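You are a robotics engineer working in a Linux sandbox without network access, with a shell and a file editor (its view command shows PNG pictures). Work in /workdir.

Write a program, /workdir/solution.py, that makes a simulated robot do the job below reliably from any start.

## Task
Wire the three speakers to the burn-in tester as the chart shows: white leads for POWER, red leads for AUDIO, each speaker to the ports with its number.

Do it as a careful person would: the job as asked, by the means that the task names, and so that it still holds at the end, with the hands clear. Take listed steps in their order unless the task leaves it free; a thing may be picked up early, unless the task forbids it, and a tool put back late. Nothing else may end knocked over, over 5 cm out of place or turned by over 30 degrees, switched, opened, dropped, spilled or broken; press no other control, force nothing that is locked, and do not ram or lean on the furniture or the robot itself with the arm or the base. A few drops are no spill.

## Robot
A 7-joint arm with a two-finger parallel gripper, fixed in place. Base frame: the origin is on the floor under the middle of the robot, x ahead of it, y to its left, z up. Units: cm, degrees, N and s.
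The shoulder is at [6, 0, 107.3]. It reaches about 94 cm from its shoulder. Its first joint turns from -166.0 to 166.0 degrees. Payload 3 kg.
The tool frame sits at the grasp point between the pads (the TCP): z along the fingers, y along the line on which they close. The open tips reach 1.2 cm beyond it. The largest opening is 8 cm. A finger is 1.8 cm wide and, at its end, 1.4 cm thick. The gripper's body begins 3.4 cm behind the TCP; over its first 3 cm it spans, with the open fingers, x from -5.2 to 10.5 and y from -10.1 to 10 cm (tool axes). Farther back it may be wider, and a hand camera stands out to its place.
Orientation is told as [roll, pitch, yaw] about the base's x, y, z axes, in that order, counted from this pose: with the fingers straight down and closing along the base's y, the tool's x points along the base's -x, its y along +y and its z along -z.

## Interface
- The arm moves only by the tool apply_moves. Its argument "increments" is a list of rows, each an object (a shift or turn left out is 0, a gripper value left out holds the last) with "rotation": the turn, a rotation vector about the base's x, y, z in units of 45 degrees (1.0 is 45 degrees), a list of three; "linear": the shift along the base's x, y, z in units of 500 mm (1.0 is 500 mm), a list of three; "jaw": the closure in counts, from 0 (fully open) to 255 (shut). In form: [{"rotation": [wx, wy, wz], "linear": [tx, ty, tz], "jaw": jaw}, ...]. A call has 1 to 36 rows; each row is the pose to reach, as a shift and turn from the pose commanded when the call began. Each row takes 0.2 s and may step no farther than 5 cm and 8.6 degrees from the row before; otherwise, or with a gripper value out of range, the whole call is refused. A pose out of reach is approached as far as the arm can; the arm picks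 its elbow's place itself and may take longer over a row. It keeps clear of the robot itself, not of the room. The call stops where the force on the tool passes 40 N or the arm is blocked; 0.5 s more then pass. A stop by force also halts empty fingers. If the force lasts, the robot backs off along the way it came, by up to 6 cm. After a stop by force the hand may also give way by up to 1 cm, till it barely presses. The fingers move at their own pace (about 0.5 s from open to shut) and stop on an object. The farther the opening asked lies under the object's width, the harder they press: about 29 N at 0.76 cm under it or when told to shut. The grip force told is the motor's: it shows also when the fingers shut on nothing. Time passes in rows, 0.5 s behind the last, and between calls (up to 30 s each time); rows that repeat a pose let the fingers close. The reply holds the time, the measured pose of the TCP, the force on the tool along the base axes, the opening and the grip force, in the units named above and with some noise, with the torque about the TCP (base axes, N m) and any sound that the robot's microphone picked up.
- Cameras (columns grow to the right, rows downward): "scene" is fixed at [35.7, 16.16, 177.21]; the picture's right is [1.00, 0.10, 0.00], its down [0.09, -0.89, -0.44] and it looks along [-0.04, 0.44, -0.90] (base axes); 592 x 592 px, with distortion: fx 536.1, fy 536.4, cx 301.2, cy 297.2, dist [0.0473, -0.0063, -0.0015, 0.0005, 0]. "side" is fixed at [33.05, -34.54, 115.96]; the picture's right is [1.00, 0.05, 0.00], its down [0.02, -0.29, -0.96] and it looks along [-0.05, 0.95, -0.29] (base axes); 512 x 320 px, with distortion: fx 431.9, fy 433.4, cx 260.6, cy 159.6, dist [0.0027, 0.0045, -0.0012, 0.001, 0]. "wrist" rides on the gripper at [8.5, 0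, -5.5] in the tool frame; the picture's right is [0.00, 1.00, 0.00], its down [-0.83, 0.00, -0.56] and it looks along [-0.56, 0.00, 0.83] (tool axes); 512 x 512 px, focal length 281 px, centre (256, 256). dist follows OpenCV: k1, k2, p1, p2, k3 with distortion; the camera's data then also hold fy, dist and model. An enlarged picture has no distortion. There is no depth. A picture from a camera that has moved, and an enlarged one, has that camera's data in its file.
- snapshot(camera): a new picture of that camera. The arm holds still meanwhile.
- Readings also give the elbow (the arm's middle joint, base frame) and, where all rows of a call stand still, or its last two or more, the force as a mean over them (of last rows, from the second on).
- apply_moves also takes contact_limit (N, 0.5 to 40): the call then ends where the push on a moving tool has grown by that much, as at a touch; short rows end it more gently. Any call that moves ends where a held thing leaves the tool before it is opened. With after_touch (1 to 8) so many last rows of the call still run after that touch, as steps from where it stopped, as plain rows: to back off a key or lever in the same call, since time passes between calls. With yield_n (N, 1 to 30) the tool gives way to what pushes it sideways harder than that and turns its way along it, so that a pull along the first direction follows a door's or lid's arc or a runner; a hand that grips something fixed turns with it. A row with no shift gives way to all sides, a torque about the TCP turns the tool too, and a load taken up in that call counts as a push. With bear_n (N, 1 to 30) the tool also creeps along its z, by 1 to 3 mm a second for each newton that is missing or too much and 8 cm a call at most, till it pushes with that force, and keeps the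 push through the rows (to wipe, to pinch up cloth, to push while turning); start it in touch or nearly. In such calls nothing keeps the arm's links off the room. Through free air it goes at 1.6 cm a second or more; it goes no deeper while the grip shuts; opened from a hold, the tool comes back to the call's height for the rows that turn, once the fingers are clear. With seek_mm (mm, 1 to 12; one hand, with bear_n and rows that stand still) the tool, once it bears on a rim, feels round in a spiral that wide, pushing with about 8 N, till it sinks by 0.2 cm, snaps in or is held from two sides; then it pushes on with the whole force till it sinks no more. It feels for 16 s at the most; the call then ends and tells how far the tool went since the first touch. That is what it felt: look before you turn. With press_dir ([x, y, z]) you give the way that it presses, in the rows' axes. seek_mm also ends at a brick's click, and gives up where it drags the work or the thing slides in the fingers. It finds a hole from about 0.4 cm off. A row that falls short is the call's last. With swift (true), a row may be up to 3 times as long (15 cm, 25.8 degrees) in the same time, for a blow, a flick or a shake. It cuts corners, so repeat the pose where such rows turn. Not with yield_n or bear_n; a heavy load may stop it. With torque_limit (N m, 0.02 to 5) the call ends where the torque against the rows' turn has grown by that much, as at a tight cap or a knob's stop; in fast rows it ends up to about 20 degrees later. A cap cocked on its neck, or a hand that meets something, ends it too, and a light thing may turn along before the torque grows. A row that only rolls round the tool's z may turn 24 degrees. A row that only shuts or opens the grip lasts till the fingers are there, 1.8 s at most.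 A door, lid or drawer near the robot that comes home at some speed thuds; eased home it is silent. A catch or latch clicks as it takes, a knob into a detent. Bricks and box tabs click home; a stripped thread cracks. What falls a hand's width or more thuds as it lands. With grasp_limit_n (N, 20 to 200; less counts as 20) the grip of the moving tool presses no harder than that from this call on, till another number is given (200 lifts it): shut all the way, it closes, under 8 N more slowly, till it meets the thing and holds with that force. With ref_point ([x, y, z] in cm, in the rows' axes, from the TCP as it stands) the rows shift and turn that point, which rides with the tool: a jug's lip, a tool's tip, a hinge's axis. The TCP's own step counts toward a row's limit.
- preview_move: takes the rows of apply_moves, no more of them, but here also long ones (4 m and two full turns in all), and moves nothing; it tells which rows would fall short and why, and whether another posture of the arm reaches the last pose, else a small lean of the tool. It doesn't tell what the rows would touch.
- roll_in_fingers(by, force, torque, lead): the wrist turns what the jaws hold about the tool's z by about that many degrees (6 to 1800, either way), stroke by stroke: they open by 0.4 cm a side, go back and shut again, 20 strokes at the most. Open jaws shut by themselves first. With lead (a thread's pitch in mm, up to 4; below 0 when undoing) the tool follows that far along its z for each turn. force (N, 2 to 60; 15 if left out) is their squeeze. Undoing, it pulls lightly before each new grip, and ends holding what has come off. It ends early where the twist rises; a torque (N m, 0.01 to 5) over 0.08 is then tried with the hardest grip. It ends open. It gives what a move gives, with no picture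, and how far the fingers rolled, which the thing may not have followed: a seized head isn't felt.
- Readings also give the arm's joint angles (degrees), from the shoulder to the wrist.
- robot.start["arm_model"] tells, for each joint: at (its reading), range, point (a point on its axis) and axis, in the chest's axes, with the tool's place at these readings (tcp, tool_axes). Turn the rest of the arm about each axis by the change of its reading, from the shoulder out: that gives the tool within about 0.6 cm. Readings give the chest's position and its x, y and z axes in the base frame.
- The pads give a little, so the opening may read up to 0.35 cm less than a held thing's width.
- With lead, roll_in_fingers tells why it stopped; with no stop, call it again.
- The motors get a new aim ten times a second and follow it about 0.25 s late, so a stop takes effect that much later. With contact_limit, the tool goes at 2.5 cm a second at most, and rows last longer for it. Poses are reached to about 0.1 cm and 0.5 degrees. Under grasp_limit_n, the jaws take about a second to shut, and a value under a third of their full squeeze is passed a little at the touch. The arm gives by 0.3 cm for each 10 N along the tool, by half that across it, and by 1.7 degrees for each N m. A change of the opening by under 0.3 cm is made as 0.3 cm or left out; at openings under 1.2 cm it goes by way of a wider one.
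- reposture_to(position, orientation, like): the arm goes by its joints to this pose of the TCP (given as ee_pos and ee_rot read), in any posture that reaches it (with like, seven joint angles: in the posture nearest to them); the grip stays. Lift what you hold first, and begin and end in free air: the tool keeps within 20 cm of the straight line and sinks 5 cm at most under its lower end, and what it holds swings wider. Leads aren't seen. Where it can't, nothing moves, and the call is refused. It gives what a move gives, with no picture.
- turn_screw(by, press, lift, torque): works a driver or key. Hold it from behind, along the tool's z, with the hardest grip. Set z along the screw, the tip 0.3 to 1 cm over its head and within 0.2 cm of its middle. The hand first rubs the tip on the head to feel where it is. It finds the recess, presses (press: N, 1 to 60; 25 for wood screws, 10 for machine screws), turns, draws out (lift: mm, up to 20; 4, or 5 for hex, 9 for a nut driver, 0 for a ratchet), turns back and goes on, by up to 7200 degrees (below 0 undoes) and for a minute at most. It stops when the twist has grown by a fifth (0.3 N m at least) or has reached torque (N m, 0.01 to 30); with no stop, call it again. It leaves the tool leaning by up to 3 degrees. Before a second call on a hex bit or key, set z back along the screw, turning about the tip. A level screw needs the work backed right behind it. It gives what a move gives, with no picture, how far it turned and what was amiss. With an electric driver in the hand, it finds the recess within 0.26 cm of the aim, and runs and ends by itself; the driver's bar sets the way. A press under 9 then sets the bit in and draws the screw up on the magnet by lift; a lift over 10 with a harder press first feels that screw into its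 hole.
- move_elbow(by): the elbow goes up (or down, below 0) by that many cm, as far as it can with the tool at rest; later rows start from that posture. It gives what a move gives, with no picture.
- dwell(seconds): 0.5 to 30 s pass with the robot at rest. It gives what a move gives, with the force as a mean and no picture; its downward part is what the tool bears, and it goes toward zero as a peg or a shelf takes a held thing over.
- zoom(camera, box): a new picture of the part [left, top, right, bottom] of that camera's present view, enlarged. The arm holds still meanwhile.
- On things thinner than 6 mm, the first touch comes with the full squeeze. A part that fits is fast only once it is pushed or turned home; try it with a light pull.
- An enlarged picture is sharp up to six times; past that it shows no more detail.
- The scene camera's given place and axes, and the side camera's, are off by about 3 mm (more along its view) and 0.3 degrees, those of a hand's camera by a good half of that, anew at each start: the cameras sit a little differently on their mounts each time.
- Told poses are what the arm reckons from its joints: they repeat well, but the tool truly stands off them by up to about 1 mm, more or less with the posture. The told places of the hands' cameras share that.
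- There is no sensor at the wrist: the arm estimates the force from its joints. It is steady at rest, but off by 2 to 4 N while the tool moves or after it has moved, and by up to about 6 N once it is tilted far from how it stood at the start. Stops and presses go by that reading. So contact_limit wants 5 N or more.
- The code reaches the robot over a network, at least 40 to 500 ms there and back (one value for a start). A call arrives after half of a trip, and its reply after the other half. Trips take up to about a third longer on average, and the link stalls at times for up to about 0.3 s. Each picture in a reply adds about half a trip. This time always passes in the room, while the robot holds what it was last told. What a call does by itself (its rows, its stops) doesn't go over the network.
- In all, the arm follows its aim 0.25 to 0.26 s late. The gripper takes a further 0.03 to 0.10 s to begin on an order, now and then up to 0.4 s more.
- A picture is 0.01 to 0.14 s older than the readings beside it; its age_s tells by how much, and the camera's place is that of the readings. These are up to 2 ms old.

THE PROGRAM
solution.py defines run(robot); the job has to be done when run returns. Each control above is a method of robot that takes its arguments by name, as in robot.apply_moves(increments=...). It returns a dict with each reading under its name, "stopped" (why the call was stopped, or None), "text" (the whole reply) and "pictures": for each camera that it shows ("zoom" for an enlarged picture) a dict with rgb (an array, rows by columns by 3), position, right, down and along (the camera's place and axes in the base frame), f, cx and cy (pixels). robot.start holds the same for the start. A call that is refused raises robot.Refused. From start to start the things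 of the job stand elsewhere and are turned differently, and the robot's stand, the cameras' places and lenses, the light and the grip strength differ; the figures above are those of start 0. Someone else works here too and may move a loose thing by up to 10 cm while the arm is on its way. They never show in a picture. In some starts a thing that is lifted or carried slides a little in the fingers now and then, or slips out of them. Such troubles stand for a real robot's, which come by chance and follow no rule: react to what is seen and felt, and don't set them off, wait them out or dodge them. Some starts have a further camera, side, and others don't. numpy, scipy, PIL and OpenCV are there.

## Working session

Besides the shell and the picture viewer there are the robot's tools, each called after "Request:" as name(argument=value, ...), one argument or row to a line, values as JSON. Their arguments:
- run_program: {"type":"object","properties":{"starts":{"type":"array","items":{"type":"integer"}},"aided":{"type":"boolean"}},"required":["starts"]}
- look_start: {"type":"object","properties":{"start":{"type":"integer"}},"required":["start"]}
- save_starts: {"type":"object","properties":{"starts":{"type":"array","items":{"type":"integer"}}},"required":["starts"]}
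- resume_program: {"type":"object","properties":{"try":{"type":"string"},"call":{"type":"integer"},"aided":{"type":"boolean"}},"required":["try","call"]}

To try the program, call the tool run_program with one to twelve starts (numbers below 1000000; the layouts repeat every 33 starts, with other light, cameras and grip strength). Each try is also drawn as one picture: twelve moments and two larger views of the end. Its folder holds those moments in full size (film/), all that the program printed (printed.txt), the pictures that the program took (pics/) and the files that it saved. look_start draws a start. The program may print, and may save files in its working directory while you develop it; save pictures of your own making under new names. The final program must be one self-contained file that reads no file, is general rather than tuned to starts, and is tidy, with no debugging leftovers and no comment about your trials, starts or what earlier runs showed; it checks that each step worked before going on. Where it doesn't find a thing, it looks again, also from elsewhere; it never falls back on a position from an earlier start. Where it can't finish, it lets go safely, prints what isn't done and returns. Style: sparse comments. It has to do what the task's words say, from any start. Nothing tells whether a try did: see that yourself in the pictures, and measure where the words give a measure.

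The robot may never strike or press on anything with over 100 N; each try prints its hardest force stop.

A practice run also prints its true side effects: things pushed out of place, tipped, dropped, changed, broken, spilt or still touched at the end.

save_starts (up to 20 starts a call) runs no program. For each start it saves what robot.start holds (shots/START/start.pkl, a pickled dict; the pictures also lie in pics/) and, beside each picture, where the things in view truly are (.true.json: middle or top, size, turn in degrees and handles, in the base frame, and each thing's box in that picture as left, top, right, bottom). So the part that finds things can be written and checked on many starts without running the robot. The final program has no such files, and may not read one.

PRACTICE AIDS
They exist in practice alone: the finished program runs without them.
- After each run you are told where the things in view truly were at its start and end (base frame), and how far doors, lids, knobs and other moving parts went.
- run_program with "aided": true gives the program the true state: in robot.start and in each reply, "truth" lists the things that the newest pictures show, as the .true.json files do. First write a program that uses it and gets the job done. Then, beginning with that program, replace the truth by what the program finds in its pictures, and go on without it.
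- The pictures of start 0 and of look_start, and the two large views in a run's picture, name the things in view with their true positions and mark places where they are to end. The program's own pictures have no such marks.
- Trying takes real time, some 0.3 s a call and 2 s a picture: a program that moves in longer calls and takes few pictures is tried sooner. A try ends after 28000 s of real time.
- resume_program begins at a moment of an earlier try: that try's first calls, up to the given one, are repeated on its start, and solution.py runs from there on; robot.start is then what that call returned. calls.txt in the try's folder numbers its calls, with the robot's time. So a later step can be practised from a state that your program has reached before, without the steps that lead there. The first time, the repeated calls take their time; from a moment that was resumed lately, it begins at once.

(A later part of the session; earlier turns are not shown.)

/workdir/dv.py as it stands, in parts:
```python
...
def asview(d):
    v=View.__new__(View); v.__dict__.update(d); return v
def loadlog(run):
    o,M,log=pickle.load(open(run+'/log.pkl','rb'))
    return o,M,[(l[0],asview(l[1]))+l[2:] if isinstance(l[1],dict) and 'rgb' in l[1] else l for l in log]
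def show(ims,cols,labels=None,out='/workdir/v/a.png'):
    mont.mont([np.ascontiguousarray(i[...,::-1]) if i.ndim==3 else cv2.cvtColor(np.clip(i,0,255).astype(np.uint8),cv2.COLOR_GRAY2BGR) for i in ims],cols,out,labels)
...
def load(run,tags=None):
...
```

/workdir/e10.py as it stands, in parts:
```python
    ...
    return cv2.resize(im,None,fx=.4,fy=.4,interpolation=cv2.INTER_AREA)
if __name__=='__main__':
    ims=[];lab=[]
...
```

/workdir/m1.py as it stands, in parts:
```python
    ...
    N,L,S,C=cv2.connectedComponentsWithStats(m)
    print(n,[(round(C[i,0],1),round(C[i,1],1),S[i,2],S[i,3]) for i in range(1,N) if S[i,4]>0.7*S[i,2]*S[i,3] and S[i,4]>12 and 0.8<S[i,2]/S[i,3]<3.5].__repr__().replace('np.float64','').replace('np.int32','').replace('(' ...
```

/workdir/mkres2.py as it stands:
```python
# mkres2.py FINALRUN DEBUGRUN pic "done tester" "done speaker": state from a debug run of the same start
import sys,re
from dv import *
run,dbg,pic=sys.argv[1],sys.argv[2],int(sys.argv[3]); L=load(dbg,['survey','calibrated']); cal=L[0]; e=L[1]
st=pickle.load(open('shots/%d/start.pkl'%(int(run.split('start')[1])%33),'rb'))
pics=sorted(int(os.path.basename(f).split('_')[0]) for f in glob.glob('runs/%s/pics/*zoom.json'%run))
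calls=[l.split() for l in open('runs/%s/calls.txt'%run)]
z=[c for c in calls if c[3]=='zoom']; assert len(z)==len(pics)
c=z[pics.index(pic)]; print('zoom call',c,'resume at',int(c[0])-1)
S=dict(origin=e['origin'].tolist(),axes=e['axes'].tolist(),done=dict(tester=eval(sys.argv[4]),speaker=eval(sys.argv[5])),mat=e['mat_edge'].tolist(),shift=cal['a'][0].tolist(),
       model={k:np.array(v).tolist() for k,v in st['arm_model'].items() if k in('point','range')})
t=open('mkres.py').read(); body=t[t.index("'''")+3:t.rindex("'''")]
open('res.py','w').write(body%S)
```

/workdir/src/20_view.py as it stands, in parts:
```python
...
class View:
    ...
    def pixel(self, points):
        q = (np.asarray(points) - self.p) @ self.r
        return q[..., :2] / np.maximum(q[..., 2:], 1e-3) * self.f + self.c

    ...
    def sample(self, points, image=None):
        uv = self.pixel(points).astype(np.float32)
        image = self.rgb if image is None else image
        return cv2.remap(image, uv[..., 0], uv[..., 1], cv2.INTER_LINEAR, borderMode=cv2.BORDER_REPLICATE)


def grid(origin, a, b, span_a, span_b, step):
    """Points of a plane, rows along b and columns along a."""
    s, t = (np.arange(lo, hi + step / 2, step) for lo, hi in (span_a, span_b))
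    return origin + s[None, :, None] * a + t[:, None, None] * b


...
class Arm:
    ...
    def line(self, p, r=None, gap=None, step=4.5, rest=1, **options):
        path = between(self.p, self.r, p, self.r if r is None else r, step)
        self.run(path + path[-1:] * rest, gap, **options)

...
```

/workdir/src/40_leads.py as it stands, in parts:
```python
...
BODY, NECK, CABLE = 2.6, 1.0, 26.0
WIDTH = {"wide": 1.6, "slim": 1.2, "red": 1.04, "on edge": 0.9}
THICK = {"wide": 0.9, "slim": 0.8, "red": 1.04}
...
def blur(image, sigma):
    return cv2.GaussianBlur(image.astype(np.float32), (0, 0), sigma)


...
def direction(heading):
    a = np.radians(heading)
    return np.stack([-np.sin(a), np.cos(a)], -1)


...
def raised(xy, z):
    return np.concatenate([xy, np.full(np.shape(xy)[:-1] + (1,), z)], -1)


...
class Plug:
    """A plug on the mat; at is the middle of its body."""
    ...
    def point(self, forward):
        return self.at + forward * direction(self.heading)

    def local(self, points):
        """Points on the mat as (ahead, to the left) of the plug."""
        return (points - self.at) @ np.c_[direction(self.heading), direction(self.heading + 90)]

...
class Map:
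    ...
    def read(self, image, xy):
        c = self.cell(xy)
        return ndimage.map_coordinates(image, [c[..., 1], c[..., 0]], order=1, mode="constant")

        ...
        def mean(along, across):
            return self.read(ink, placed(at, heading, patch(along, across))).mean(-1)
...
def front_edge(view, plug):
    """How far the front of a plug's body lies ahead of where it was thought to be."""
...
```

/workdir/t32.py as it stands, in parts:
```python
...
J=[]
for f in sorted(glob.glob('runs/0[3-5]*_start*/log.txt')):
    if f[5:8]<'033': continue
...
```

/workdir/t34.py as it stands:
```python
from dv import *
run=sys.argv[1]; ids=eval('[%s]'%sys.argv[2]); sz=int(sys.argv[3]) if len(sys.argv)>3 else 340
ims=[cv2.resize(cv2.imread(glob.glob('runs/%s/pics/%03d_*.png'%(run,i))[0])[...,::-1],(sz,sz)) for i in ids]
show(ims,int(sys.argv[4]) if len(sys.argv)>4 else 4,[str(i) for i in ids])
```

```bash
cd /workdir && python3 t34.py 053_start306 "224,231,250,256,276,283,323,329,388,395,411,418,420,536,543,559,566,582,589,591,700,707,799,805" 260 6
```

```text
(no output)
```

View /workdir/v/a.png

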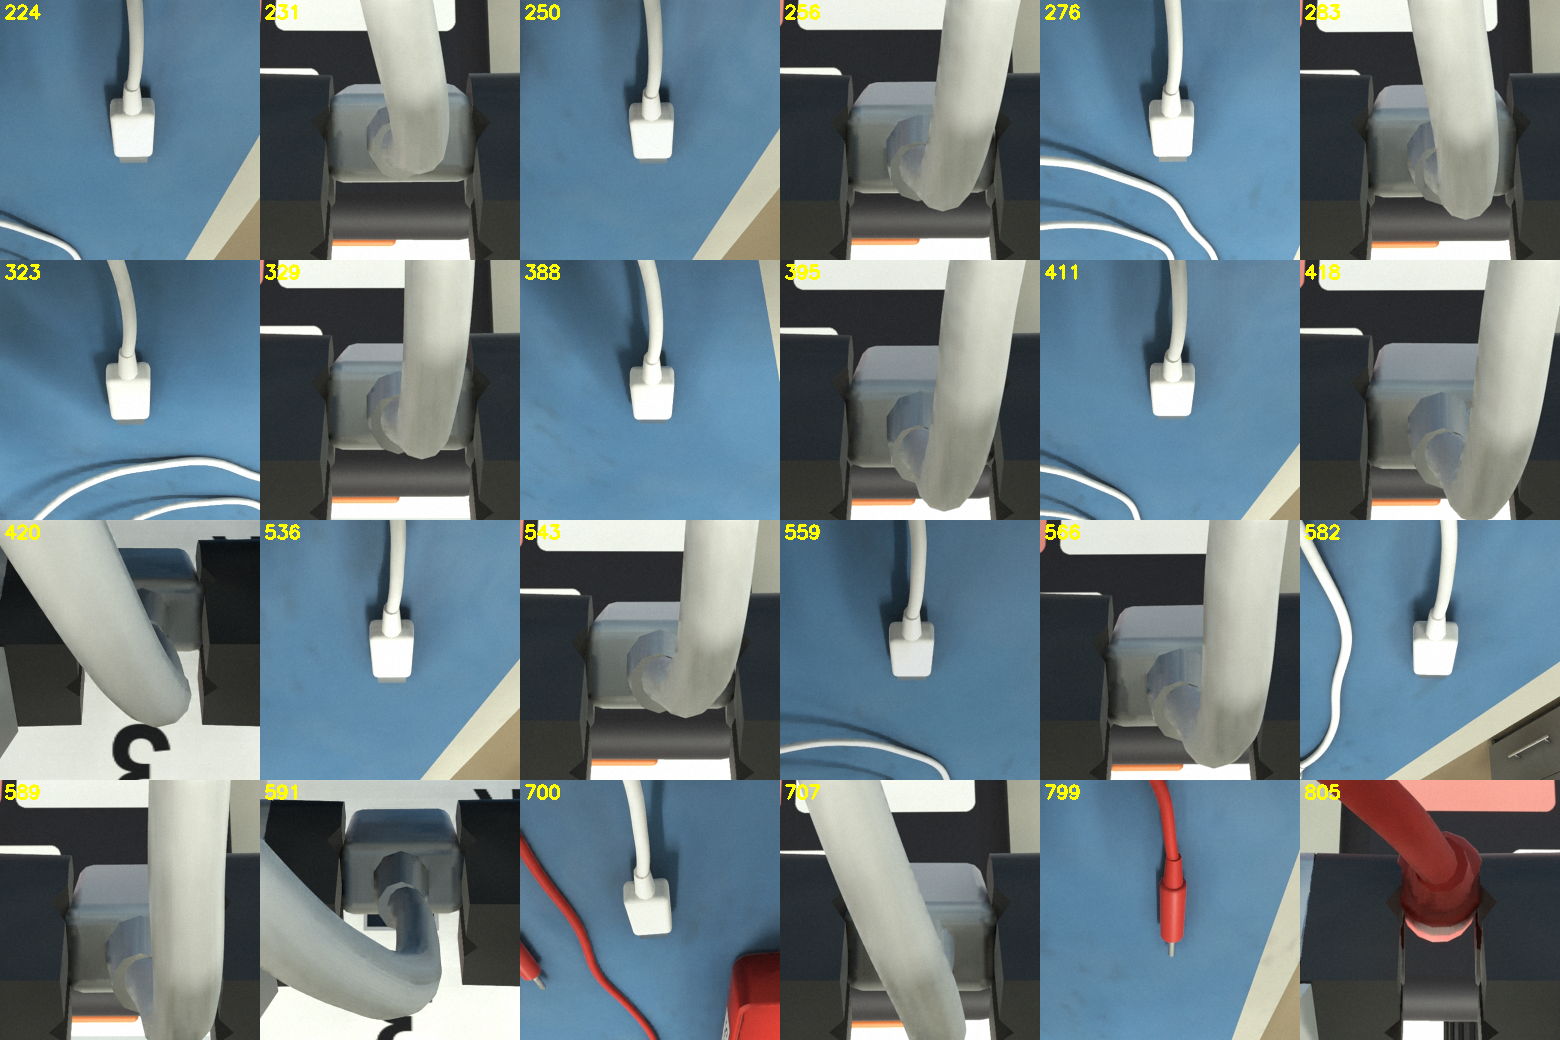

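```bash
cd /workdir && cat > t35.py <<'E'
from dv import *
from multiprocessing import Pool
def edges(view,plug):
    ahead,left=(np.r_[direction(plug.heading+a),0] for a in (0,90))
    fe=front_edge(view,plug)
    rear=np.r_[plug.point(-BODY/2),0.05]
    out=[]
    for s in (1,-1):
        x=s*(WIDTH[plug.kind]/2-0.2)
        strip=view.sample(grid(rear,left,ahead,(x-0.04,x+0.04),(-1.2,1.6),0.02)).mean(1)[:,0].astype(float)
        lo,hi=np.percentile(strip[:50],30),np.median(strip[-15:])
        low=np.nonzero(strip<(lo+hi)/2)[0]
        out.append((low.max()+0.5)*0.02-1.2 if len(low) else np.nan)
    return fe,out
def one(run):
    try: L=load(run,['close','inhand','pushed','trouble','retry','held'])
    except Exception as ex: return []
    res=[]
    for i,e in enumerate(L):
        if e['tag']!='close' or not e['a'][3]: continue
        view,_,seen,pl=e['a']
        if seen['kind']=='red' or pl[0]['kind']=='on edge': continue
        plug=Plug(seen['kind'],pl[0]['at'],pl[0]['heading'])
        fe,re=edges(view,plug)
        nxt=[]
        for f in L[i+1:]:
            if f['tag']=='close': break
            nxt.append(f)
        ih=[f['a'][1:] for f in nxt if f['tag']=='inhand']
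        tr=[f['a'][0] for f in nxt[:nxt.index([g for g in nxt if g['tag']=='pushed'][0])] if f['tag']=='trouble'] if 0 else [f['a'][0] for f in nxt if f['tag']=='trouble'][:1]
        pu=[f['a'][3] for f in nxt if f['tag']=='pushed']
        held=[f['a'][0] for f in nxt if f['tag']=='held']
        res.append(dict(run=run,n=e['n'],kind=plug.kind,plug=(plug.at,plug.heading),fe=fe,re=re,ih=ih[0] if ih else None,tr=tr,pu=pu,retry=sum(f['tag']=='retry' for f in nxt),view=vars(view),held=held and vars(held[0]),truth=e['truth']))
    return res
if __name__=='__main__':
    runs=[r for r in sorted(glob.glob('runs/0[3-5]*_start*')) if os.path.exists(r+'/log.pkl')]
    with Pool(4) as p: R=sum(p.map(one,runs),[])
    pickle.dump(R,open('pitch.pkl','wb')); print(len(R))
E
nproc; time python3 t35.py
```

```text
2
459
real	0m9.213s
user	0m11.805s
sys	0m4.763s
```

```bash
cd /workdir && cat > t36.py <<'E'
from dv import *
R=pickle.load(open('pitch.pkl','rb'))
def pitch(view,plug,fe,re):
    eye_s,h=plug.local(view.p[:2])[0],view.p[2]
    T=THICK[plug.kind]-0.03
    slope_f=(BODY/2+fe-eye_s)/(h-T); slope_r=(-BODY/2+re-eye_s)/(h-0.05)
    th=np.radians(np.arange(-15,35.,0.5)); up=np.maximum(0,-BODY*np.sin(th))
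    s=eye_s+slope_f*(h-up-T*np.cos(th))-T*np.sin(th)
    miss=eye_s+slope_r*(h-0.05-up-BODY*np.sin(th))-(s-BODY*np.cos(th))
    i=np.abs(miss).argmin(); return np.degrees(th[i]),s[i]
rows=[]
for r in R:
    v=asview(r['view']); p=Plug(r['kind'],*r['plug'])
    r['th']=[pitch(v,p,r['fe'],x)[0] if np.isfinite(x) else np.nan for x in r['re']]
for k in('wide','slim'):
    t=np.array([r['th'] for r in R if r['kind']==k]); m=np.nanmean(t,1)
    print(k,len(t),np.nanpercentile(m,[1,5,25,50,75,90,95,99]),np.nanpercentile(abs(t[:,0]-t[:,1]),[50,90,97]))
for r in sorted(R,key=lambda r:-np.nanmax(r['th']))[:45]:
    print(r['run'][5:],r['n'],r['kind'],r['th'],r['ih'] and [x and round(x,2) for x in r['ih']],r['pu'],r['retry'],[t[4:24] for t in r['tr']])
pickle.dump(R,open('pitch2.pkl','wb'))
print('failures')
for r in R:
    if r['pu']!=['home'] or r['retry']>1: print(r['run'][5:],r['n'],r['kind'],r['th'],r['ih'] and [x and round(x,2) for x in r['ih']],r['pu'],r['retry'],[t[4:24] for t in r['tr']])
E
python3 t36.py 2>&1 | sed 's/np.float64//g'
```

```text
wide 225 [ 4.75  5.5   8.25 17.5  19.75 20.65 21.5  25.19] [ 1.    7.5  10.64]
slim 234 [-14.75  -0.34   6.5    7.5   12.19  16.1   17.84  19.17] [ 1.   8.  14.5]
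044_start211 222 slim [(31.5), (17.0)] None [] 0 ['plug has shifted in ']
047_start211 76 slim [(28.500000000000004), (6.000000000000001)] None [] 0 ['plug does not lie fl']
052_start273 148 wide [(24.000000000000004), (27.0)] [(0.25), (0.36)] ['home'] 2 []
054_start306 151 wide [(24.5), (26.5)] [(0.18), (0.31)] ['home'] 0 []
034_start176 200 wide [(24.5), (25.5)] [(0.22), (0.3)] ['home'] 0 []
034_start179 177 wide [(25.0), (25.5)] [(0.17), (0.3)] ['home'] 0 []
034_start172 171 wide [(24.000000000000004), (24.5)] [(0.19), (0.29)] ['home'] 0 []
034_start167 54 wide [(18.0), (24.000000000000004)] [(0.25), (0.33)] ['home'] 1 []
050_start242 196 wide [(22.5), (24.000000000000004)] [(0.22), (0.34)] ['home'] 0 []
030_start120 100 wide [(17.5), (23.5)] [(0.19), (0.36)] ['home'] 0 []
030_start105 133 wide [(22.5), (23.0)] [(0.1), (0.2)] ['home'] 0 []
034_start185 41 wide [(22.5), (23.0)] [(0.05), (0.18)] ['home'] 0 []
052_start251 41 wide [(22.5), (22.5)] [(0.07), (0.22)] ['home'] 0 []
030_start129 158 wide [(21.5), (22.0)] [(0.06), (0.09)] ['home'] 0 []
033_start137 24 wide [(20.5), (22.0)] [(0.16), (0.25)] ['home'] 0 []
044_start219 31 wide [(21.0), (22.0)] [(0.06), (0.18)] ['home'] 0 []
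044_start226 28 wide [(21.5), (22.0)] [(0.04), (0.15)] ['home'] 1 []
050_start231 177 wide [(17.0), (22.0)] [(0.21), (0.29)] ['home'] 1 []
030_start118 110 wide [(20.5), (21.5)] [(0.21), (0.15)] ['home'] 0 []
033_start149 83 wide [(20.5), (21.5)] [(0.06), (0.18)] ['home'] 0 []
044_start228 149 wide [(21.0), (21.5)] [(0.16), (0.24)] ['home'] 1 []
050_start238 179 wide [(21.5), (21.5)] [(0.04), (0.16)] ['home'] 0 []
052_start251 106 wide [(21.5), (20.5)] [(0.03), (0.06)] ['home'] 0 []
052_start254 25 wide [(21.0), (21.5)] [(0.08), (0.15)] ['home'] 0 []
030_start105 151 wide [(20.0), (21.0)] [(0.01), (0.03)] ['home'] 0 []
030_start111 103 wide [(20.0), (21.0)] [(0.03), (0.09)] ['home'] 0 []
030_start111 139 wide [(20.0), (21.0)] [(0.09), (0.13)] ['home'] 0 []
030_start112 37 wide [(20.5), (21.0)] [(0.1), (0.13)] ['home'] 0 []
030_start124 93 wide [(20.0), (21.0)] [(-0.01), (0.02)] ['home'] 0 []
030_start129 38 wide [(20.5), (21.0)] [(0.06), (0.08)] ['home'] 0 []
050_start248 137 wide [(21.0), (20.5)] [(0.11), (0.12)] ['home'] 0 []
054_start306 110 wide [(20.0), (21.0)] [(0.08), (0.09)] ['home'] 0 []
030_start107 96 wide [(19.5), (20.5)] [(0.03), (0.07)] ['home'] 0 []
030_start111 122 wide [(20.0), (20.5)] [(0.1), (0.14)] ['home'] 0 []
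030_start112 12 wide [(19.0), (20.5)] [(0.01), (0.04)] ['home'] 0 []
030_start124 14 wide [(19.5), (20.5)] [(0.06), (0.1)] ['home'] 0 []
030_start124 40 wide [(17.5), (20.5)] [(0.03), (0.05)] ['home'] 0 []
033_start133 78 wide [(19.5), (20.5)] [(0.02), (0.02)] ['home'] 0 []
033_start149 151 wide [(20.5), (19.0)] [(0.06), (0.08)] ['home'] 0 []
034_start185 94 wide [(20.5), (20.0)] [(0.07), (0.09)] ['home'] 0 []
034_start196 151 wide [(20.5), (20.5)] [(0.08), (0.14)] ['home'] 0 []
044_start204 149 wide [(20.5), (20.5)] [(0.06), (0.01)] ['home'] 0 []
044_start204 170 wide [(20.0), (20.5)] [(0.02), (0.01)] ['home'] 0 []
044_start210 84 wide [(20.0), (20.5)] [(0.12), (0.12)] ['home'] 0 []
044_start211 40 wide [(20.0), (20.5)] [(0.01), (0.05)] ['home'] 0 []
failures
030_start111 222 slim [(0.5), (-14.500000000000002)] [(-0.03), None] ['home'] 2 []
030_start120 220 slim [(-0.5), (10.0)] None [] 0 ['plug does not lie fl']
030_start127 56 wide [(14.999999999999998), (9.5)] [(0.11), (0.1)] ['home'] 2 []
033_start132 211 slim [(-14.999999999999998), (-14.999999999999998)] [(-0.12), (-0.26)] ['home'] 2 []
033_start136 219 slim [(11.0), (7.499999999999999)] None [] 0 ['arm did not get wher']
033_start146 296 slim [(6.5), (6.5)] [(-0.03), None] ['home'] 2 []
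033_start150 158 wide [(6.000000000000001), (6.5)] None [] 0 ['arm did not get wher']
033_start150 233 slim [(6.5), (10.5)] [(0.1), None] ['home'] 2 []
034_start174 86 wide [(18.0), (17.0)] None [] 0 ['fingers came down on']
034_start174 150 wide [(17.5), (17.5)] None [] 0 ['fingers came down on']
034_start174 162 wide [(17.0), (18.5)] None [] 0 ['fingers came down on']
034_start179 45 wide [(16.5), (19.5)] None [] 0 ['arm did not get wher']
034_start179 301 slim [(14.999999999999998), (10.0)] [(0.08), None] ['home'] 2 []
034_start179 343 slim [(-10.0), (5.5)] None [] 0 ['plug does not lie fl']
034_start194 326 slim [(7.0), (-10.0)] None [] 0 ['plug does not lie fl']
034_start194 366 slim [(11.5), (-7.0)] None [] 0 ['plug does not lie fl']
034_start196 287 slim [(16.0), (7.0)] [(-0.03), None] ['home'] 2 []
034_start196 363 slim [(6.5), (7.0)] [(-0.06), None] ['home'] 2 []
034_start197 217 slim [(7.499999999999999), (7.499999999999999)] [(0.07), None] ['home'] 2 []
038_start179 12 slim [(1.5000000000000002), (1.5000000000000002)] None [] 0 []
040_start179 7 slim [(7.0), (10.0)] None [] 0 []
040_start179 10 slim [(-13.0), (12.5)] None [] 0 []
044_start206 255 slim [(7.0), (6.000000000000001)] [(-0.01), None] ['home'] 2 []
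044_start211 222 slim [(31.5), (17.0)] None [] 0 ['plug has shifted in ']
044_start211 233 slim [(-10.5), (2.5)] None [] 0 ['plug does not lie fl']
044_start211 245 slim [(-2.5), (2.5)] None [] 0 ['plug does not lie fl']
044_start211 256 slim [(-8.5), (8.0)] None [] 0 ['plug does not lie fl']
044_start217 227 slim [(18.5), (18.0)] [(0.07), None] ['home'] 2 []
044_start219 254 slim [(-6.000000000000001), (-14.999999999999998)] [(-0.08), None] ['home'] 2 []
047_start211 59 slim [(-0.5), (3.5)] None [] 0 ['plug does not lie fl']
047_start211 76 slim [(28.500000000000004), (6.000000000000001)] None [] 0 ['plug does not lie fl']
050_start232 247 slim [(12.000000000000002), (7.499999999999999)] [(-0.11), None] ['home'] 2 []
050_start240 340 slim [(9.5), (-2.5)] None [] 0 ['plug does not lie fl']
050_start248 330 slim [(8.0), (7.0)] [(-0.01), None] ['home'] 2 []
052_start249 331 slim [(6.5), (10.0)] [(0.04), None] ['home'] 2 []
052_start254 168 wide [(6.000000000000001), (7.0)] None [] 0 ['fingers came down on']
052_start257 280 slim [(-13.5), (-14.999999999999998)] [(-0.11), None] ['home'] 2 []
052_start273 148 wide [(24.000000000000004), (27.0)] [(0.25), (0.36)] ['home'] 2 []
052_start279 220 slim [(-14.999999999999998), (-14.999999999999998)] [(-0.14), (-0.41)] ['lost'] 1 ['plug did not snap in']
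052_start279 288 slim [(-14.999999999999998), (-14.999999999999998)] [(-0.12), None] ['home'] 2 []
```

```bash
cd /workdir && cat > t37.py <<'E'
from dv import *
R=pickle.load(open('pitch2.pkl','rb'))
sel=[('052_start273',148),('054_start306',151),('034_start176',200),('030_start112',12),('030_start124',14),('052_start254',168),('044_start211',222),('033_start132',211),('052_start279',220),('052_start257',280),('034_start196',363),('044_start217',227)]
ims=[];lab=[]
for run,n in sel:
    r=[x for x in R if x['run'][5:]==run and x['n']==n][0]; v=asview(r['view']); p=Plug(r['kind'],*r['plug'])
    c=v.pixel(raised(p.at,0.4)).astype(int); im=v.rgb[max(0,c[1]-90):c[1]+90,max(0,c[0]-90):c[0]+90]
    ims.append(cv2.resize(im,(380,380),interpolation=cv2.INTER_CUBIC)); lab.append('%s %s'%(run[-3:],[x and round(float(x),2) for x in r['ih'] or []]))
show(ims,4,lab)
E
python3 t37.py
```

```text
(no output)
```

View /workdir/v/a.png

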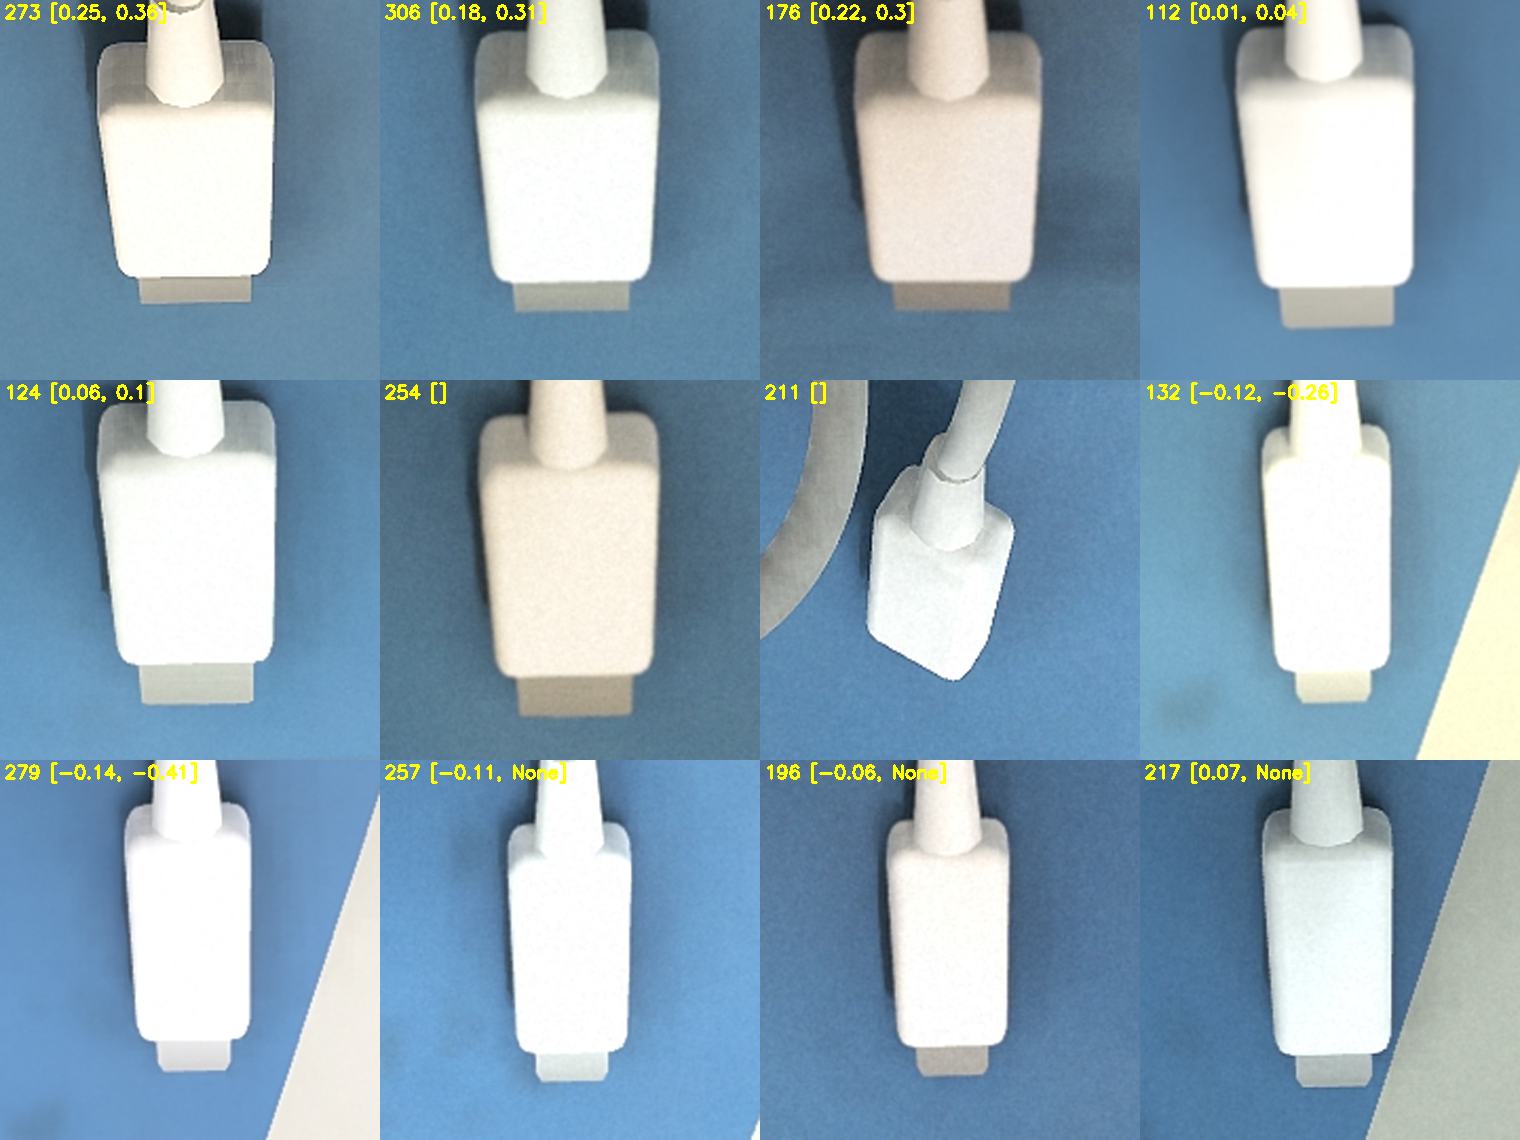

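```bash
cd /workdir && cat > t38.py <<'E'
from dv import *
R=pickle.load(open('pitch.pkl','rb'))
def rear_edge(view, plug):
    ahead, left = (np.r_[direction(plug.heading + a), 0] for a in (0, 90))
    half = WIDTH[plug.kind] / 2
    rgb = view.sample(grid(np.r_[plug.point(-BODY / 2), 0.1], left, ahead, (-half - 0.3, half + 0.3), (-0.9, 1.5), 0.02)) + 1.0
    warmth = blur(rgb[..., 0] / rgb[..., 2], 1)
    mat, body = np.percentile(warmth[:, [0, -1]], 40), np.median(warmth[-20:, 25:-25])
    widths = (warmth > (mat + body) / 2).sum(1) * 0.02
    narrow = np.nonzero(widths < 2 * half - 0.22)[0]
    return narrow.max() * 0.02 - 0.9 if len(narrow) else np.nan
def pitch(view,plug,fe,re):
    eye_s,h=plug.local(view.p[:2])[0],view.p[2]
    T=THICK[plug.kind]-0.03
    slope_f=(BODY/2+fe-eye_s)/(h-T); slope_r=(-BODY/2+re-eye_s)/(h-0.1)
    th=np.radians(np.arange(-15,45.,0.25)); up=np.maximum(0,-BODY*np.sin(th))
    s=eye_s+slope_f*(h-up-T*np.cos(th))-T*np.sin(th)
    miss=eye_s+slope_r*(h-0.1-up-BODY*np.sin(th))-(s-BODY*np.cos(th))
    i=np.abs(miss).argmin(); return np.degrees(th[i]),s[i]
if __name__=='__main__':
  for r in R:
    v=asview(r['view']); p=Plug(r['kind'],*r['plug'])
    re=rear_edge(v,p); r['th']=pitch(v,p,r['fe'],re)[0] if np.isfinite(re) else np.nan
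  for k in('wide','slim'):
    t=np.array([r['th'] for r in R if r['kind']==k])
    print(k,len(t),np.isnan(t).sum(),np.nanpercentile(t,[1,5,25,50,75,90,95,99]))
  import matplotlib; matplotlib.use('Agg'); import matplotlib.pyplot as plt
  fig,ax=plt.subplots(2,2,figsize=(13,9))
  for i,k in enumerate(('wide','slim')):
    for j in (0,1):
      S=[r for r in R if r['kind']==k and r['ih'] and r['ih'][j] is not None]
      ax[i,j].scatter([r['th'] for r in S],[r['ih'][j] for r in S],c=['r' if r['retry']>1 or r['pu']!=['home'] else 'orange' if r['retry'] else 'b' for r in S],s=12); ax[i,j].set_title(k+' '+('front','rear')[j])
  plt.tight_layout(); plt.savefig('v/a.png',dpi=90)
  for r in sorted(R,key=lambda r:-np.nan_to_num(r['th'],nan=99))[:25]:
    print(r['run'][5:],r['n'],r['kind'],round(r['th'],1),r['ih'] and [x and round(float(x),2) for x in r['ih']],r['pu'],r['retry'],[t[4:24] for t in r['tr']])
E
python3 t38.py
```

```text
wide 225 2 [-1.86  2.    3.25  4.25  5.5   6.95  8.47  9.45]
slim 234 0 [-15.    -7.45   3.5    4.25   5.     5.5    6.25  15.1 ]Traceback (most recent call last):
  File "/workdir/t38.py", line 27, in <module>
    import matplotlib; matplotlib.use('Agg'); import matplotlib.pyplot as plt
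    ^^^^^^^^^^^^^^^^^
ModuleNotFoundError: No module named 'matplotlib'
```

View /workdir/v/a.png

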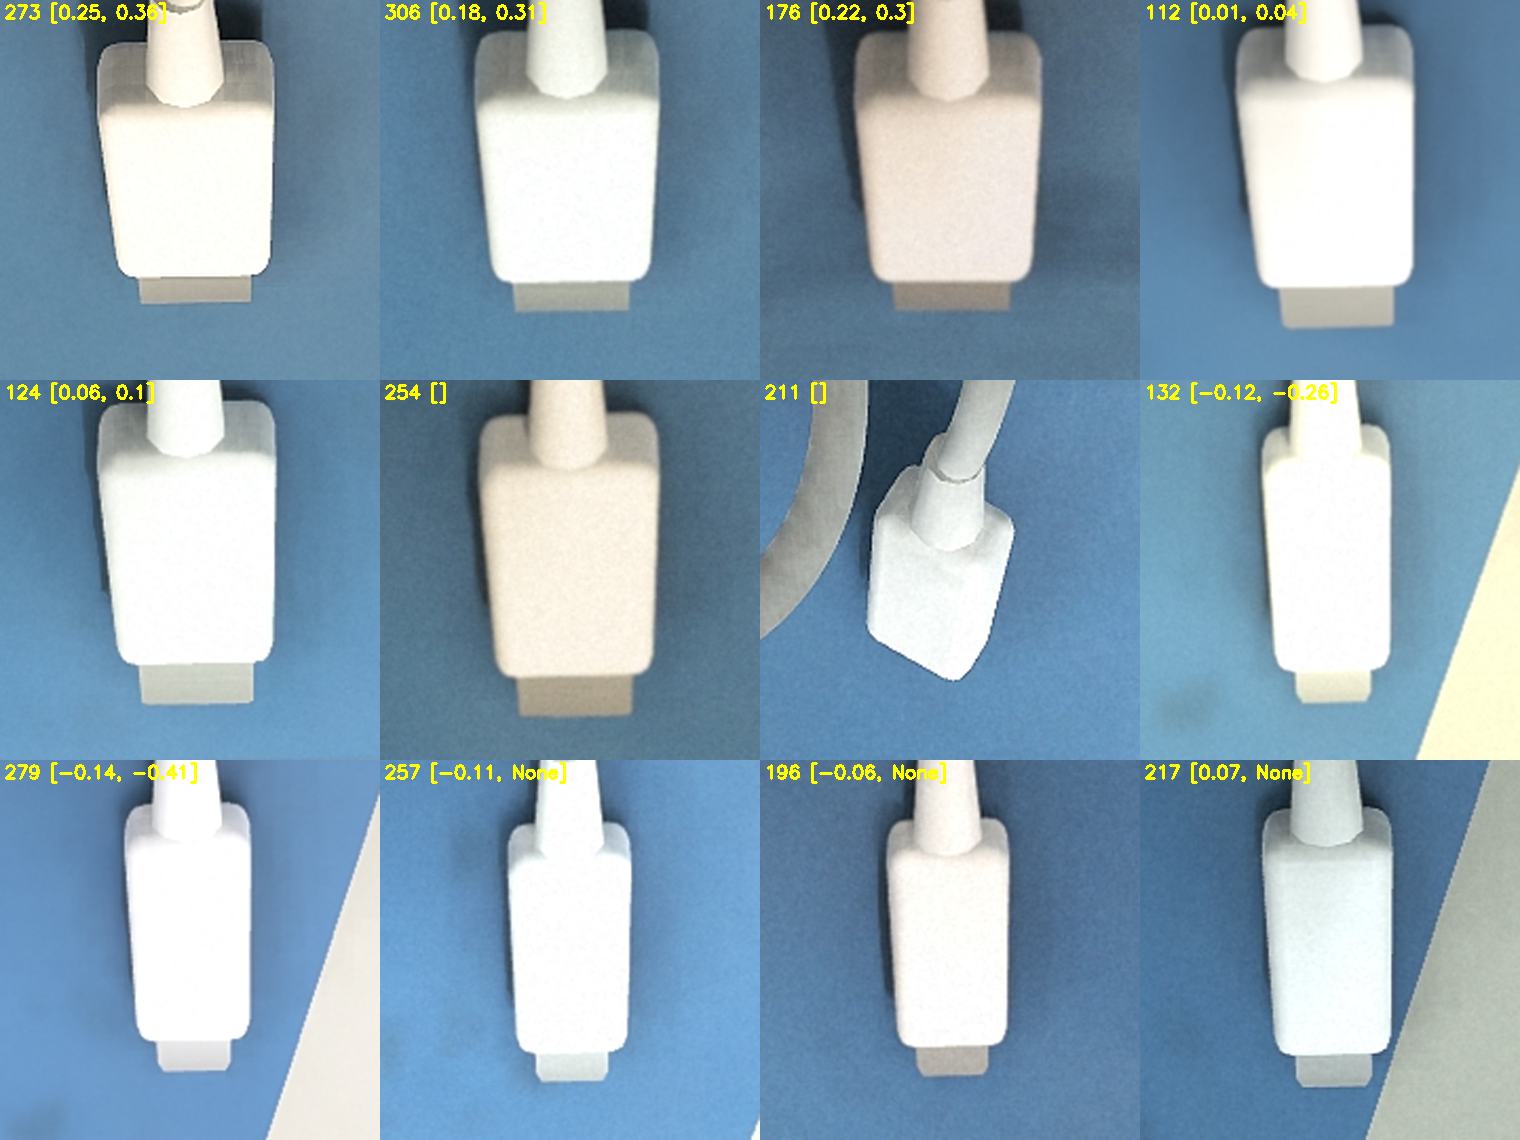

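```bash
cd /workdir && cat >> dv.py <<'E'
def scatter(x,y,c,xr,yr,title=''):
    im=np.full((400,600,3),255,np.uint8); f=lambda a,b:(int(30+560*(a-xr[0])/(xr[1]-xr[0])),int(380-370*(b-yr[0])/(yr[1]-yr[0])))
    for a in np.linspace(*xr,7): cv2.line(im,f(a,yr[0]),f(a,yr[1]),(220,220,220)); cv2.putText(im,'%.3g'%a,(f(a,yr[0])[0]-10,396),0,0.4,(0,0,0))
    for b in np.linspace(*yr,9): cv2.line(im,f(xr[0],b),f(xr[1],b),(220,220,220)); cv2.putText(im,'%.2g'%b,(0,f(0,b)[1]+4),0,0.35,(0,0,0))
    for a,b,k in zip(x,y,c):
        if np.isfinite(a) and np.isfinite(b): cv2.circle(im,f(a,b),3,k,-1)
    cv2.putText(im,title,(250,20),0,0.6,(0,0,0)); return im
E
python3 - <<'E'
s=open('/workdir/t38.py').read()
a=s.index("  import matplotlib"); b=s.index("  for r in sorted")
s=s[:a]+'''  ims=[]
  for k in ('wide','slim'):
    for j in (0,1):
      S=[r for r in R if r['kind']==k and r['ih'] and r['ih'][j] is not None]
      ims.append(scatter([r['th'] for r in S],[r['ih'][j] for r in S],[(255,0,0) if r['retry']>1 or r['pu']!=['home'] else (255,160,0) if r['retry'] else (0,0,255) for r in S],(-15,15),(-0.4,0.4),k+' '+('front','rear')[j]))
  show(ims,2)
'''+s[b:]
open('/workdir/t38.py','w').write(s)
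E
python3 t38.py
```

```text
wide 225 2 [-1.86  2.    3.25  4.25  5.5   6.95  8.47  9.45]
slim 234 0 [-15.    -7.45   3.5    4.25   5.     5.5    6.25  15.1 ]
034_start185 94 wide nan [0.07, 0.09] ['home'] 0 []
052_start251 106 wide nan [0.03, 0.06] ['home'] 0 []
044_start211 222 slim 25.5 None [] 0 ['plug has shifted in ']
047_start211 76 slim 23.2 None [] 0 ['plug does not lie fl']
030_start129 217 slim 16.5 [0.17, None] ['home'] 1 []
043_start194 128 slim 12.2 [0.04, None] ['home'] 0 []
052_start273 148 wide 12.0 [0.25, 0.36] ['home'] 2 []
052_start279 431 slim 10.8 [0.05, None] ['home'] 0 []
040_start179 10 slim 10.5 None [] 0 []
054_start306 151 wide 10.2 [0.18, 0.31] ['home'] 0 []
034_start194 570 slim 10.0 [-0.02, 0.25] ['home'] 0 ['arm did not get wher']
030_start120 100 wide 9.5 [0.19, 0.36] ['home'] 0 []
033_start158 159 wide 9.2 [0.19, 0.32] ['home'] 0 []
034_start176 200 wide 9.2 [0.22, 0.3] ['home'] 0 []
044_start208 66 wide 9.2 [0.18, 0.24] ['home'] 0 []
052_start253 171 wide 9.2 [0.16, 0.27] ['home'] 0 []
034_start167 54 wide 9.0 [0.25, 0.33] ['home'] 1 []
034_start179 177 wide 9.0 [0.17, 0.3] ['home'] 0 []
050_start242 196 wide 9.0 [0.22, 0.34] ['home'] 0 []
033_start154 163 wide 8.8 [0.16, 0.34] ['home'] 0 []
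034_start174 185 wide 8.5 [0.1, 0.11] ['home'] 0 []
030_start127 27 wide 8.2 [0.1, 0.23] ['home'] 0 []
034_start172 171 wide 8.2 [0.19, 0.29] ['home'] 0 []
050_start231 177 wide 8.0 [0.21, 0.29] ['home'] 1 []
044_start228 149 wide 7.8 [0.16, 0.24] ['home'] 1 []
```

View /workdir/v/a.png

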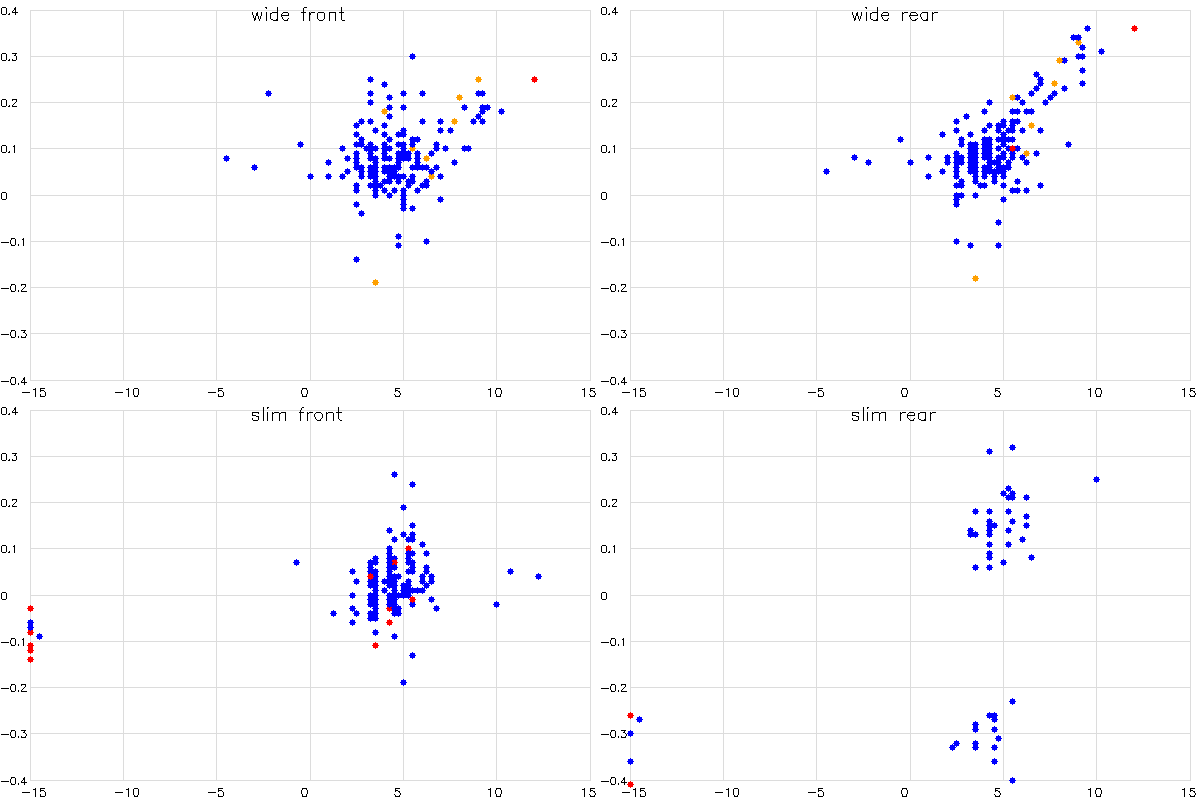

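```bash
cd /workdir && python3 - <<'E'
from dv import *
ims=[];lab=[]
for n in (732,751,774,832,851,861,878,902,925,949,973,989,1007,1030,1046,1063,1081,1097,1113,1129):
    a=[cv2.imread('runs/053_start306/pics/%03d_zoom.png'%(n+k))[::-1,::-1,::-1][60:440] for k in (2,1)]
    ims.append(cv2.resize(np.hstack([a[0][:,:330],a[1][:,:400]]),None,fx=0.52,fy=0.52,interpolation=cv2.INTER_AREA)); lab.append(str(n))
show(ims,4,lab)
E
grep -h FORCE runs/0[3-5]*/log.txt | cut -c1-150 | head -40
```

```text
320 t798 FORCE [ 19.47 -21.31   1.56] 1.89 [0.7  1.28 0.2 ] stopped in row 12: the force on the tool passed its limit at 40 N (the
347 t867 FORCE [  9.16 -24.12   1.38] 0.73 [ 0.99  1.14 -0.1 ] stopped in row 1: the force on the tool passed its limit at 45 N (the 
127 t217 FORCE [ 38.16 -18.47   1.48] 2.01 [-1.06  0.78  0.5 ] stopped in row 13: the force on the tool passed its limit at 40 N (the
130 t250 FORCE [ 20.76 -20.03   1.24] 5.00 [ 0.64 -0.92  0.9 ] stopped in row 12: the force on the tool passed its limit at 40 N (the
65 t104 FORCE [-26.11  -2.83   3.89] 4.47 [-1.2   0.07  0.  ] stopped in row 3: the force on the tool passed its limit at 40 N (the 
120 t212 FORCE [-26.12  -2.72   4.08] 3.77 [0.42 0.71 0.6 ] stopped in row 4: the force on the tool passed its limit at 40 N (the 
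89 t169 FORCE [22.54 -9.07  1.16] 3.22 [0.85 0.43 1.1 ] stopped in row 13: the force on the tool passed its limit at 40 N (the
298 t589 FORCE [ 16.9  -20.73   1.18] 1.47 [-0.14 -0.28  0.3 ] stopped in row 13: the force on the tool passed its limit at 40 N (the
397 t952 FORCE [30.34 -7.45  4.32] 4.98 [-0.35 -0.21  5.8 ] stopped in row 4: the force on the tool passed its limit at 57 N (the 
412 t1013 FORCE [ 22.97 -17.67   1.13] 2.61 [0.28 0.14 1.  ] stopped in row 12: the force on the tool passed its limit at 40 N (the
1153 t2812 FORCE [ 21.93 -20.96   1.4 ] 1.29 [-0.28 -0.28  0.9 ] stopped in row 1: the force on the tool passed its limit at 40 N (the 
```

View /workdir/v/a.png

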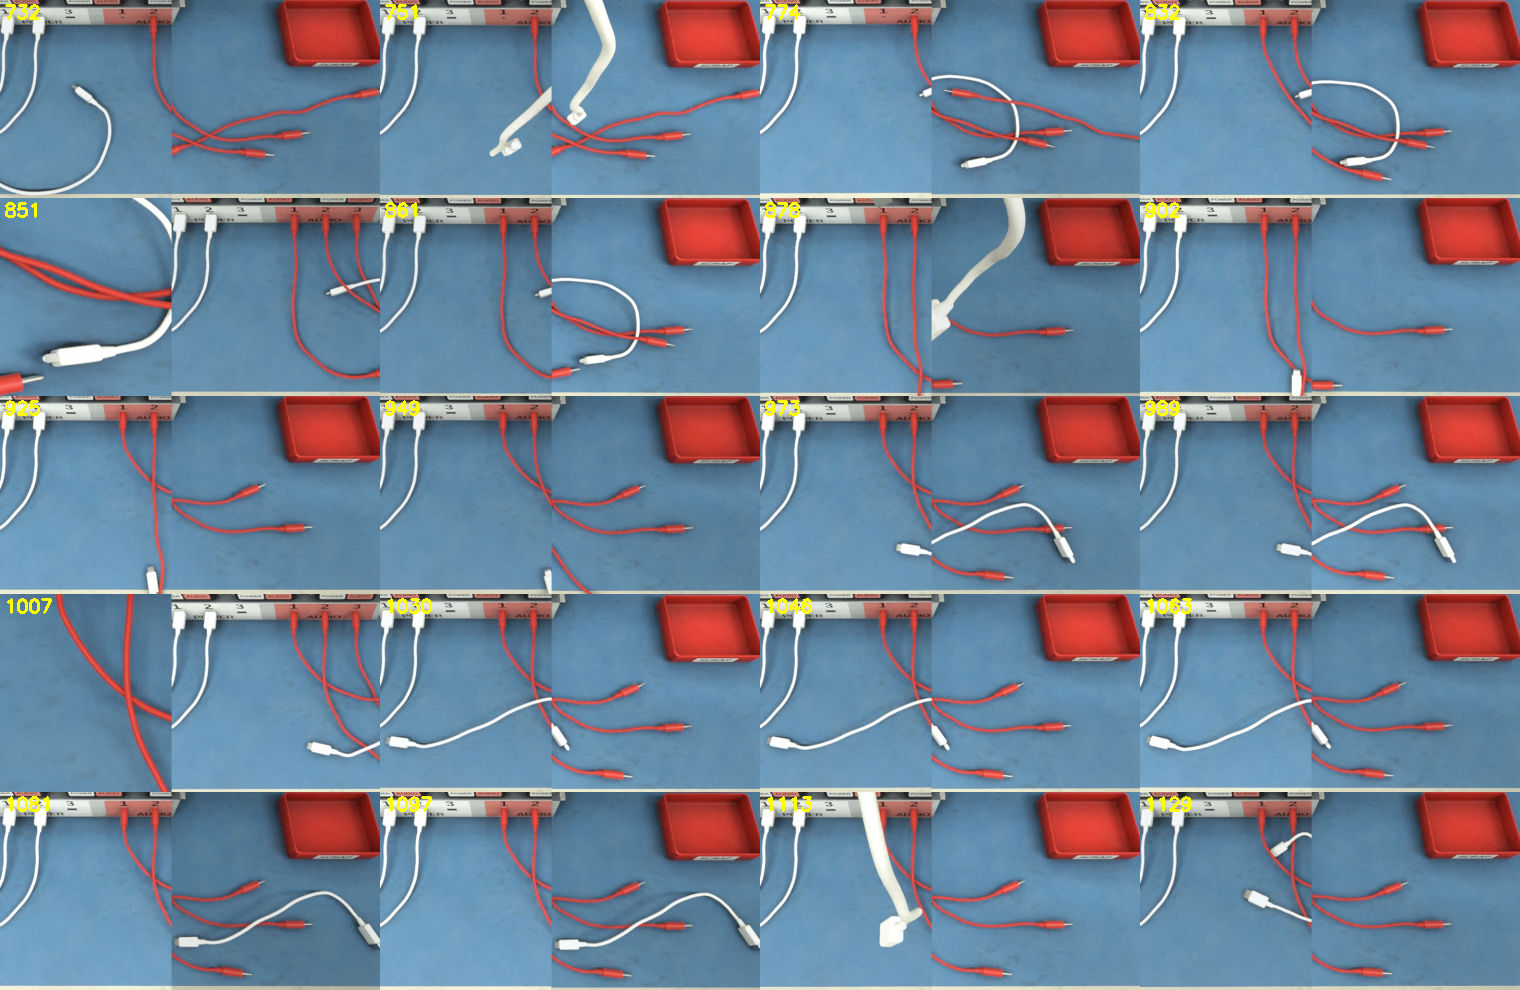

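```bash
cd /workdir && for p in 732 751 861 878 1097 1113; do python3 mkres2.py 053_start306 054_start306 $p "[0,1,4,5]" "[]"; done; for r in 676,698 800,822 1030,1052; do sed -n "${r}p" runs/053_start306/calls.txt | awk '{printf "%s %s %s; ",$1,$2,$4}'; echo; done
```

```text
zoom call ['676', '1094.2', 's', 'zoom'] resume at 675
zoom call ['694', '1126.2', 's', 'zoom'] resume at 693
zoom call ['801', '1299.6', 's', 'zoom'] resume at 800
zoom call ['818', '1329.3', 's', 'zoom'] resume at 817
zoom call ['1033', '1654.1', 's', 'zoom'] resume at 1032
zoom call ['1048', '1682.6', 's', 'zoom'] resume at 1047
676 1094.2 zoom; 677 1094.8 zoom; 678 1095.1 zoom; 679 1096.6 zoom; 680 1096.9 zoom; 681 1100.0 reposture_to; 682 1101.8 apply_moves; 683 1103.3 apply_moves; 684 1106.6 apply_moves; 685 1107.7 apply_moves; 686 1109.0 apply_moves; 687 1115.0 apply_moves; 688 1116.1 apply_moves; 689 1118.0 apply_moves; 690 1119.3 apply_moves; 691 1120.8 apply_moves; 692 1122.6 apply_moves; 693 1126.0 reposture_to; 694 1126.2 zoom; 695 1126.6 zoom; 696 1126.9 zoom; 697 1129.0 zoom; 698 1129.3 zoom; 
800 1299.4 reposture_to; 801 1299.6 zoom; 802 1299.9 zoom; 803 1300.3 zoom; 804 1302.1 zoom; 805 1306.3 reposture_to; 806 1308.0 apply_moves; 807 1309.5 apply_moves; 808 1312.9 apply_moves; 809 1314.0 apply_moves; 810 1315.3 apply_moves; 811 1319.3 apply_moves; 812 1320.2 apply_moves; 813 1322.2 apply_moves; 814 1323.5 apply_moves; 815 1325.0 apply_moves; 816 1326.8 apply_moves; 817 1329.1 reposture_to; 818 1329.3 zoom; 819 1329.6 zoom; 820 1330.0 zoom; 821 1331.8 zoom; 822 1332.1 zoom; 
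1030 1649.2 apply_moves; 1031 1650.9 apply_moves; 1032 1653.9 reposture_to; 1033 1654.1 zoom; 1034 1654.4 zoom; 1035 1654.8 zoom; 1036 1656.2 zoom; 1037 1656.5 zoom; 1038 1663.3 reposture_to; 1039 1665.0 apply_moves; 1040 1666.6 apply_moves; 1041 1670.0 apply_moves; 1042 1671.1 apply_moves; 1043 1672.7 apply_moves; 1044 1674.0 apply_moves; 1045 1675.5 apply_moves; 1046 1677.2 apply_moves; 1047 1682.4 reposture_to; 1048 1682.6 zoom; 1049 1683.0 zoom; 1050 1683.3 zoom; 1051 1685.1 zoom; 1052 1685.4 zoom; 
```

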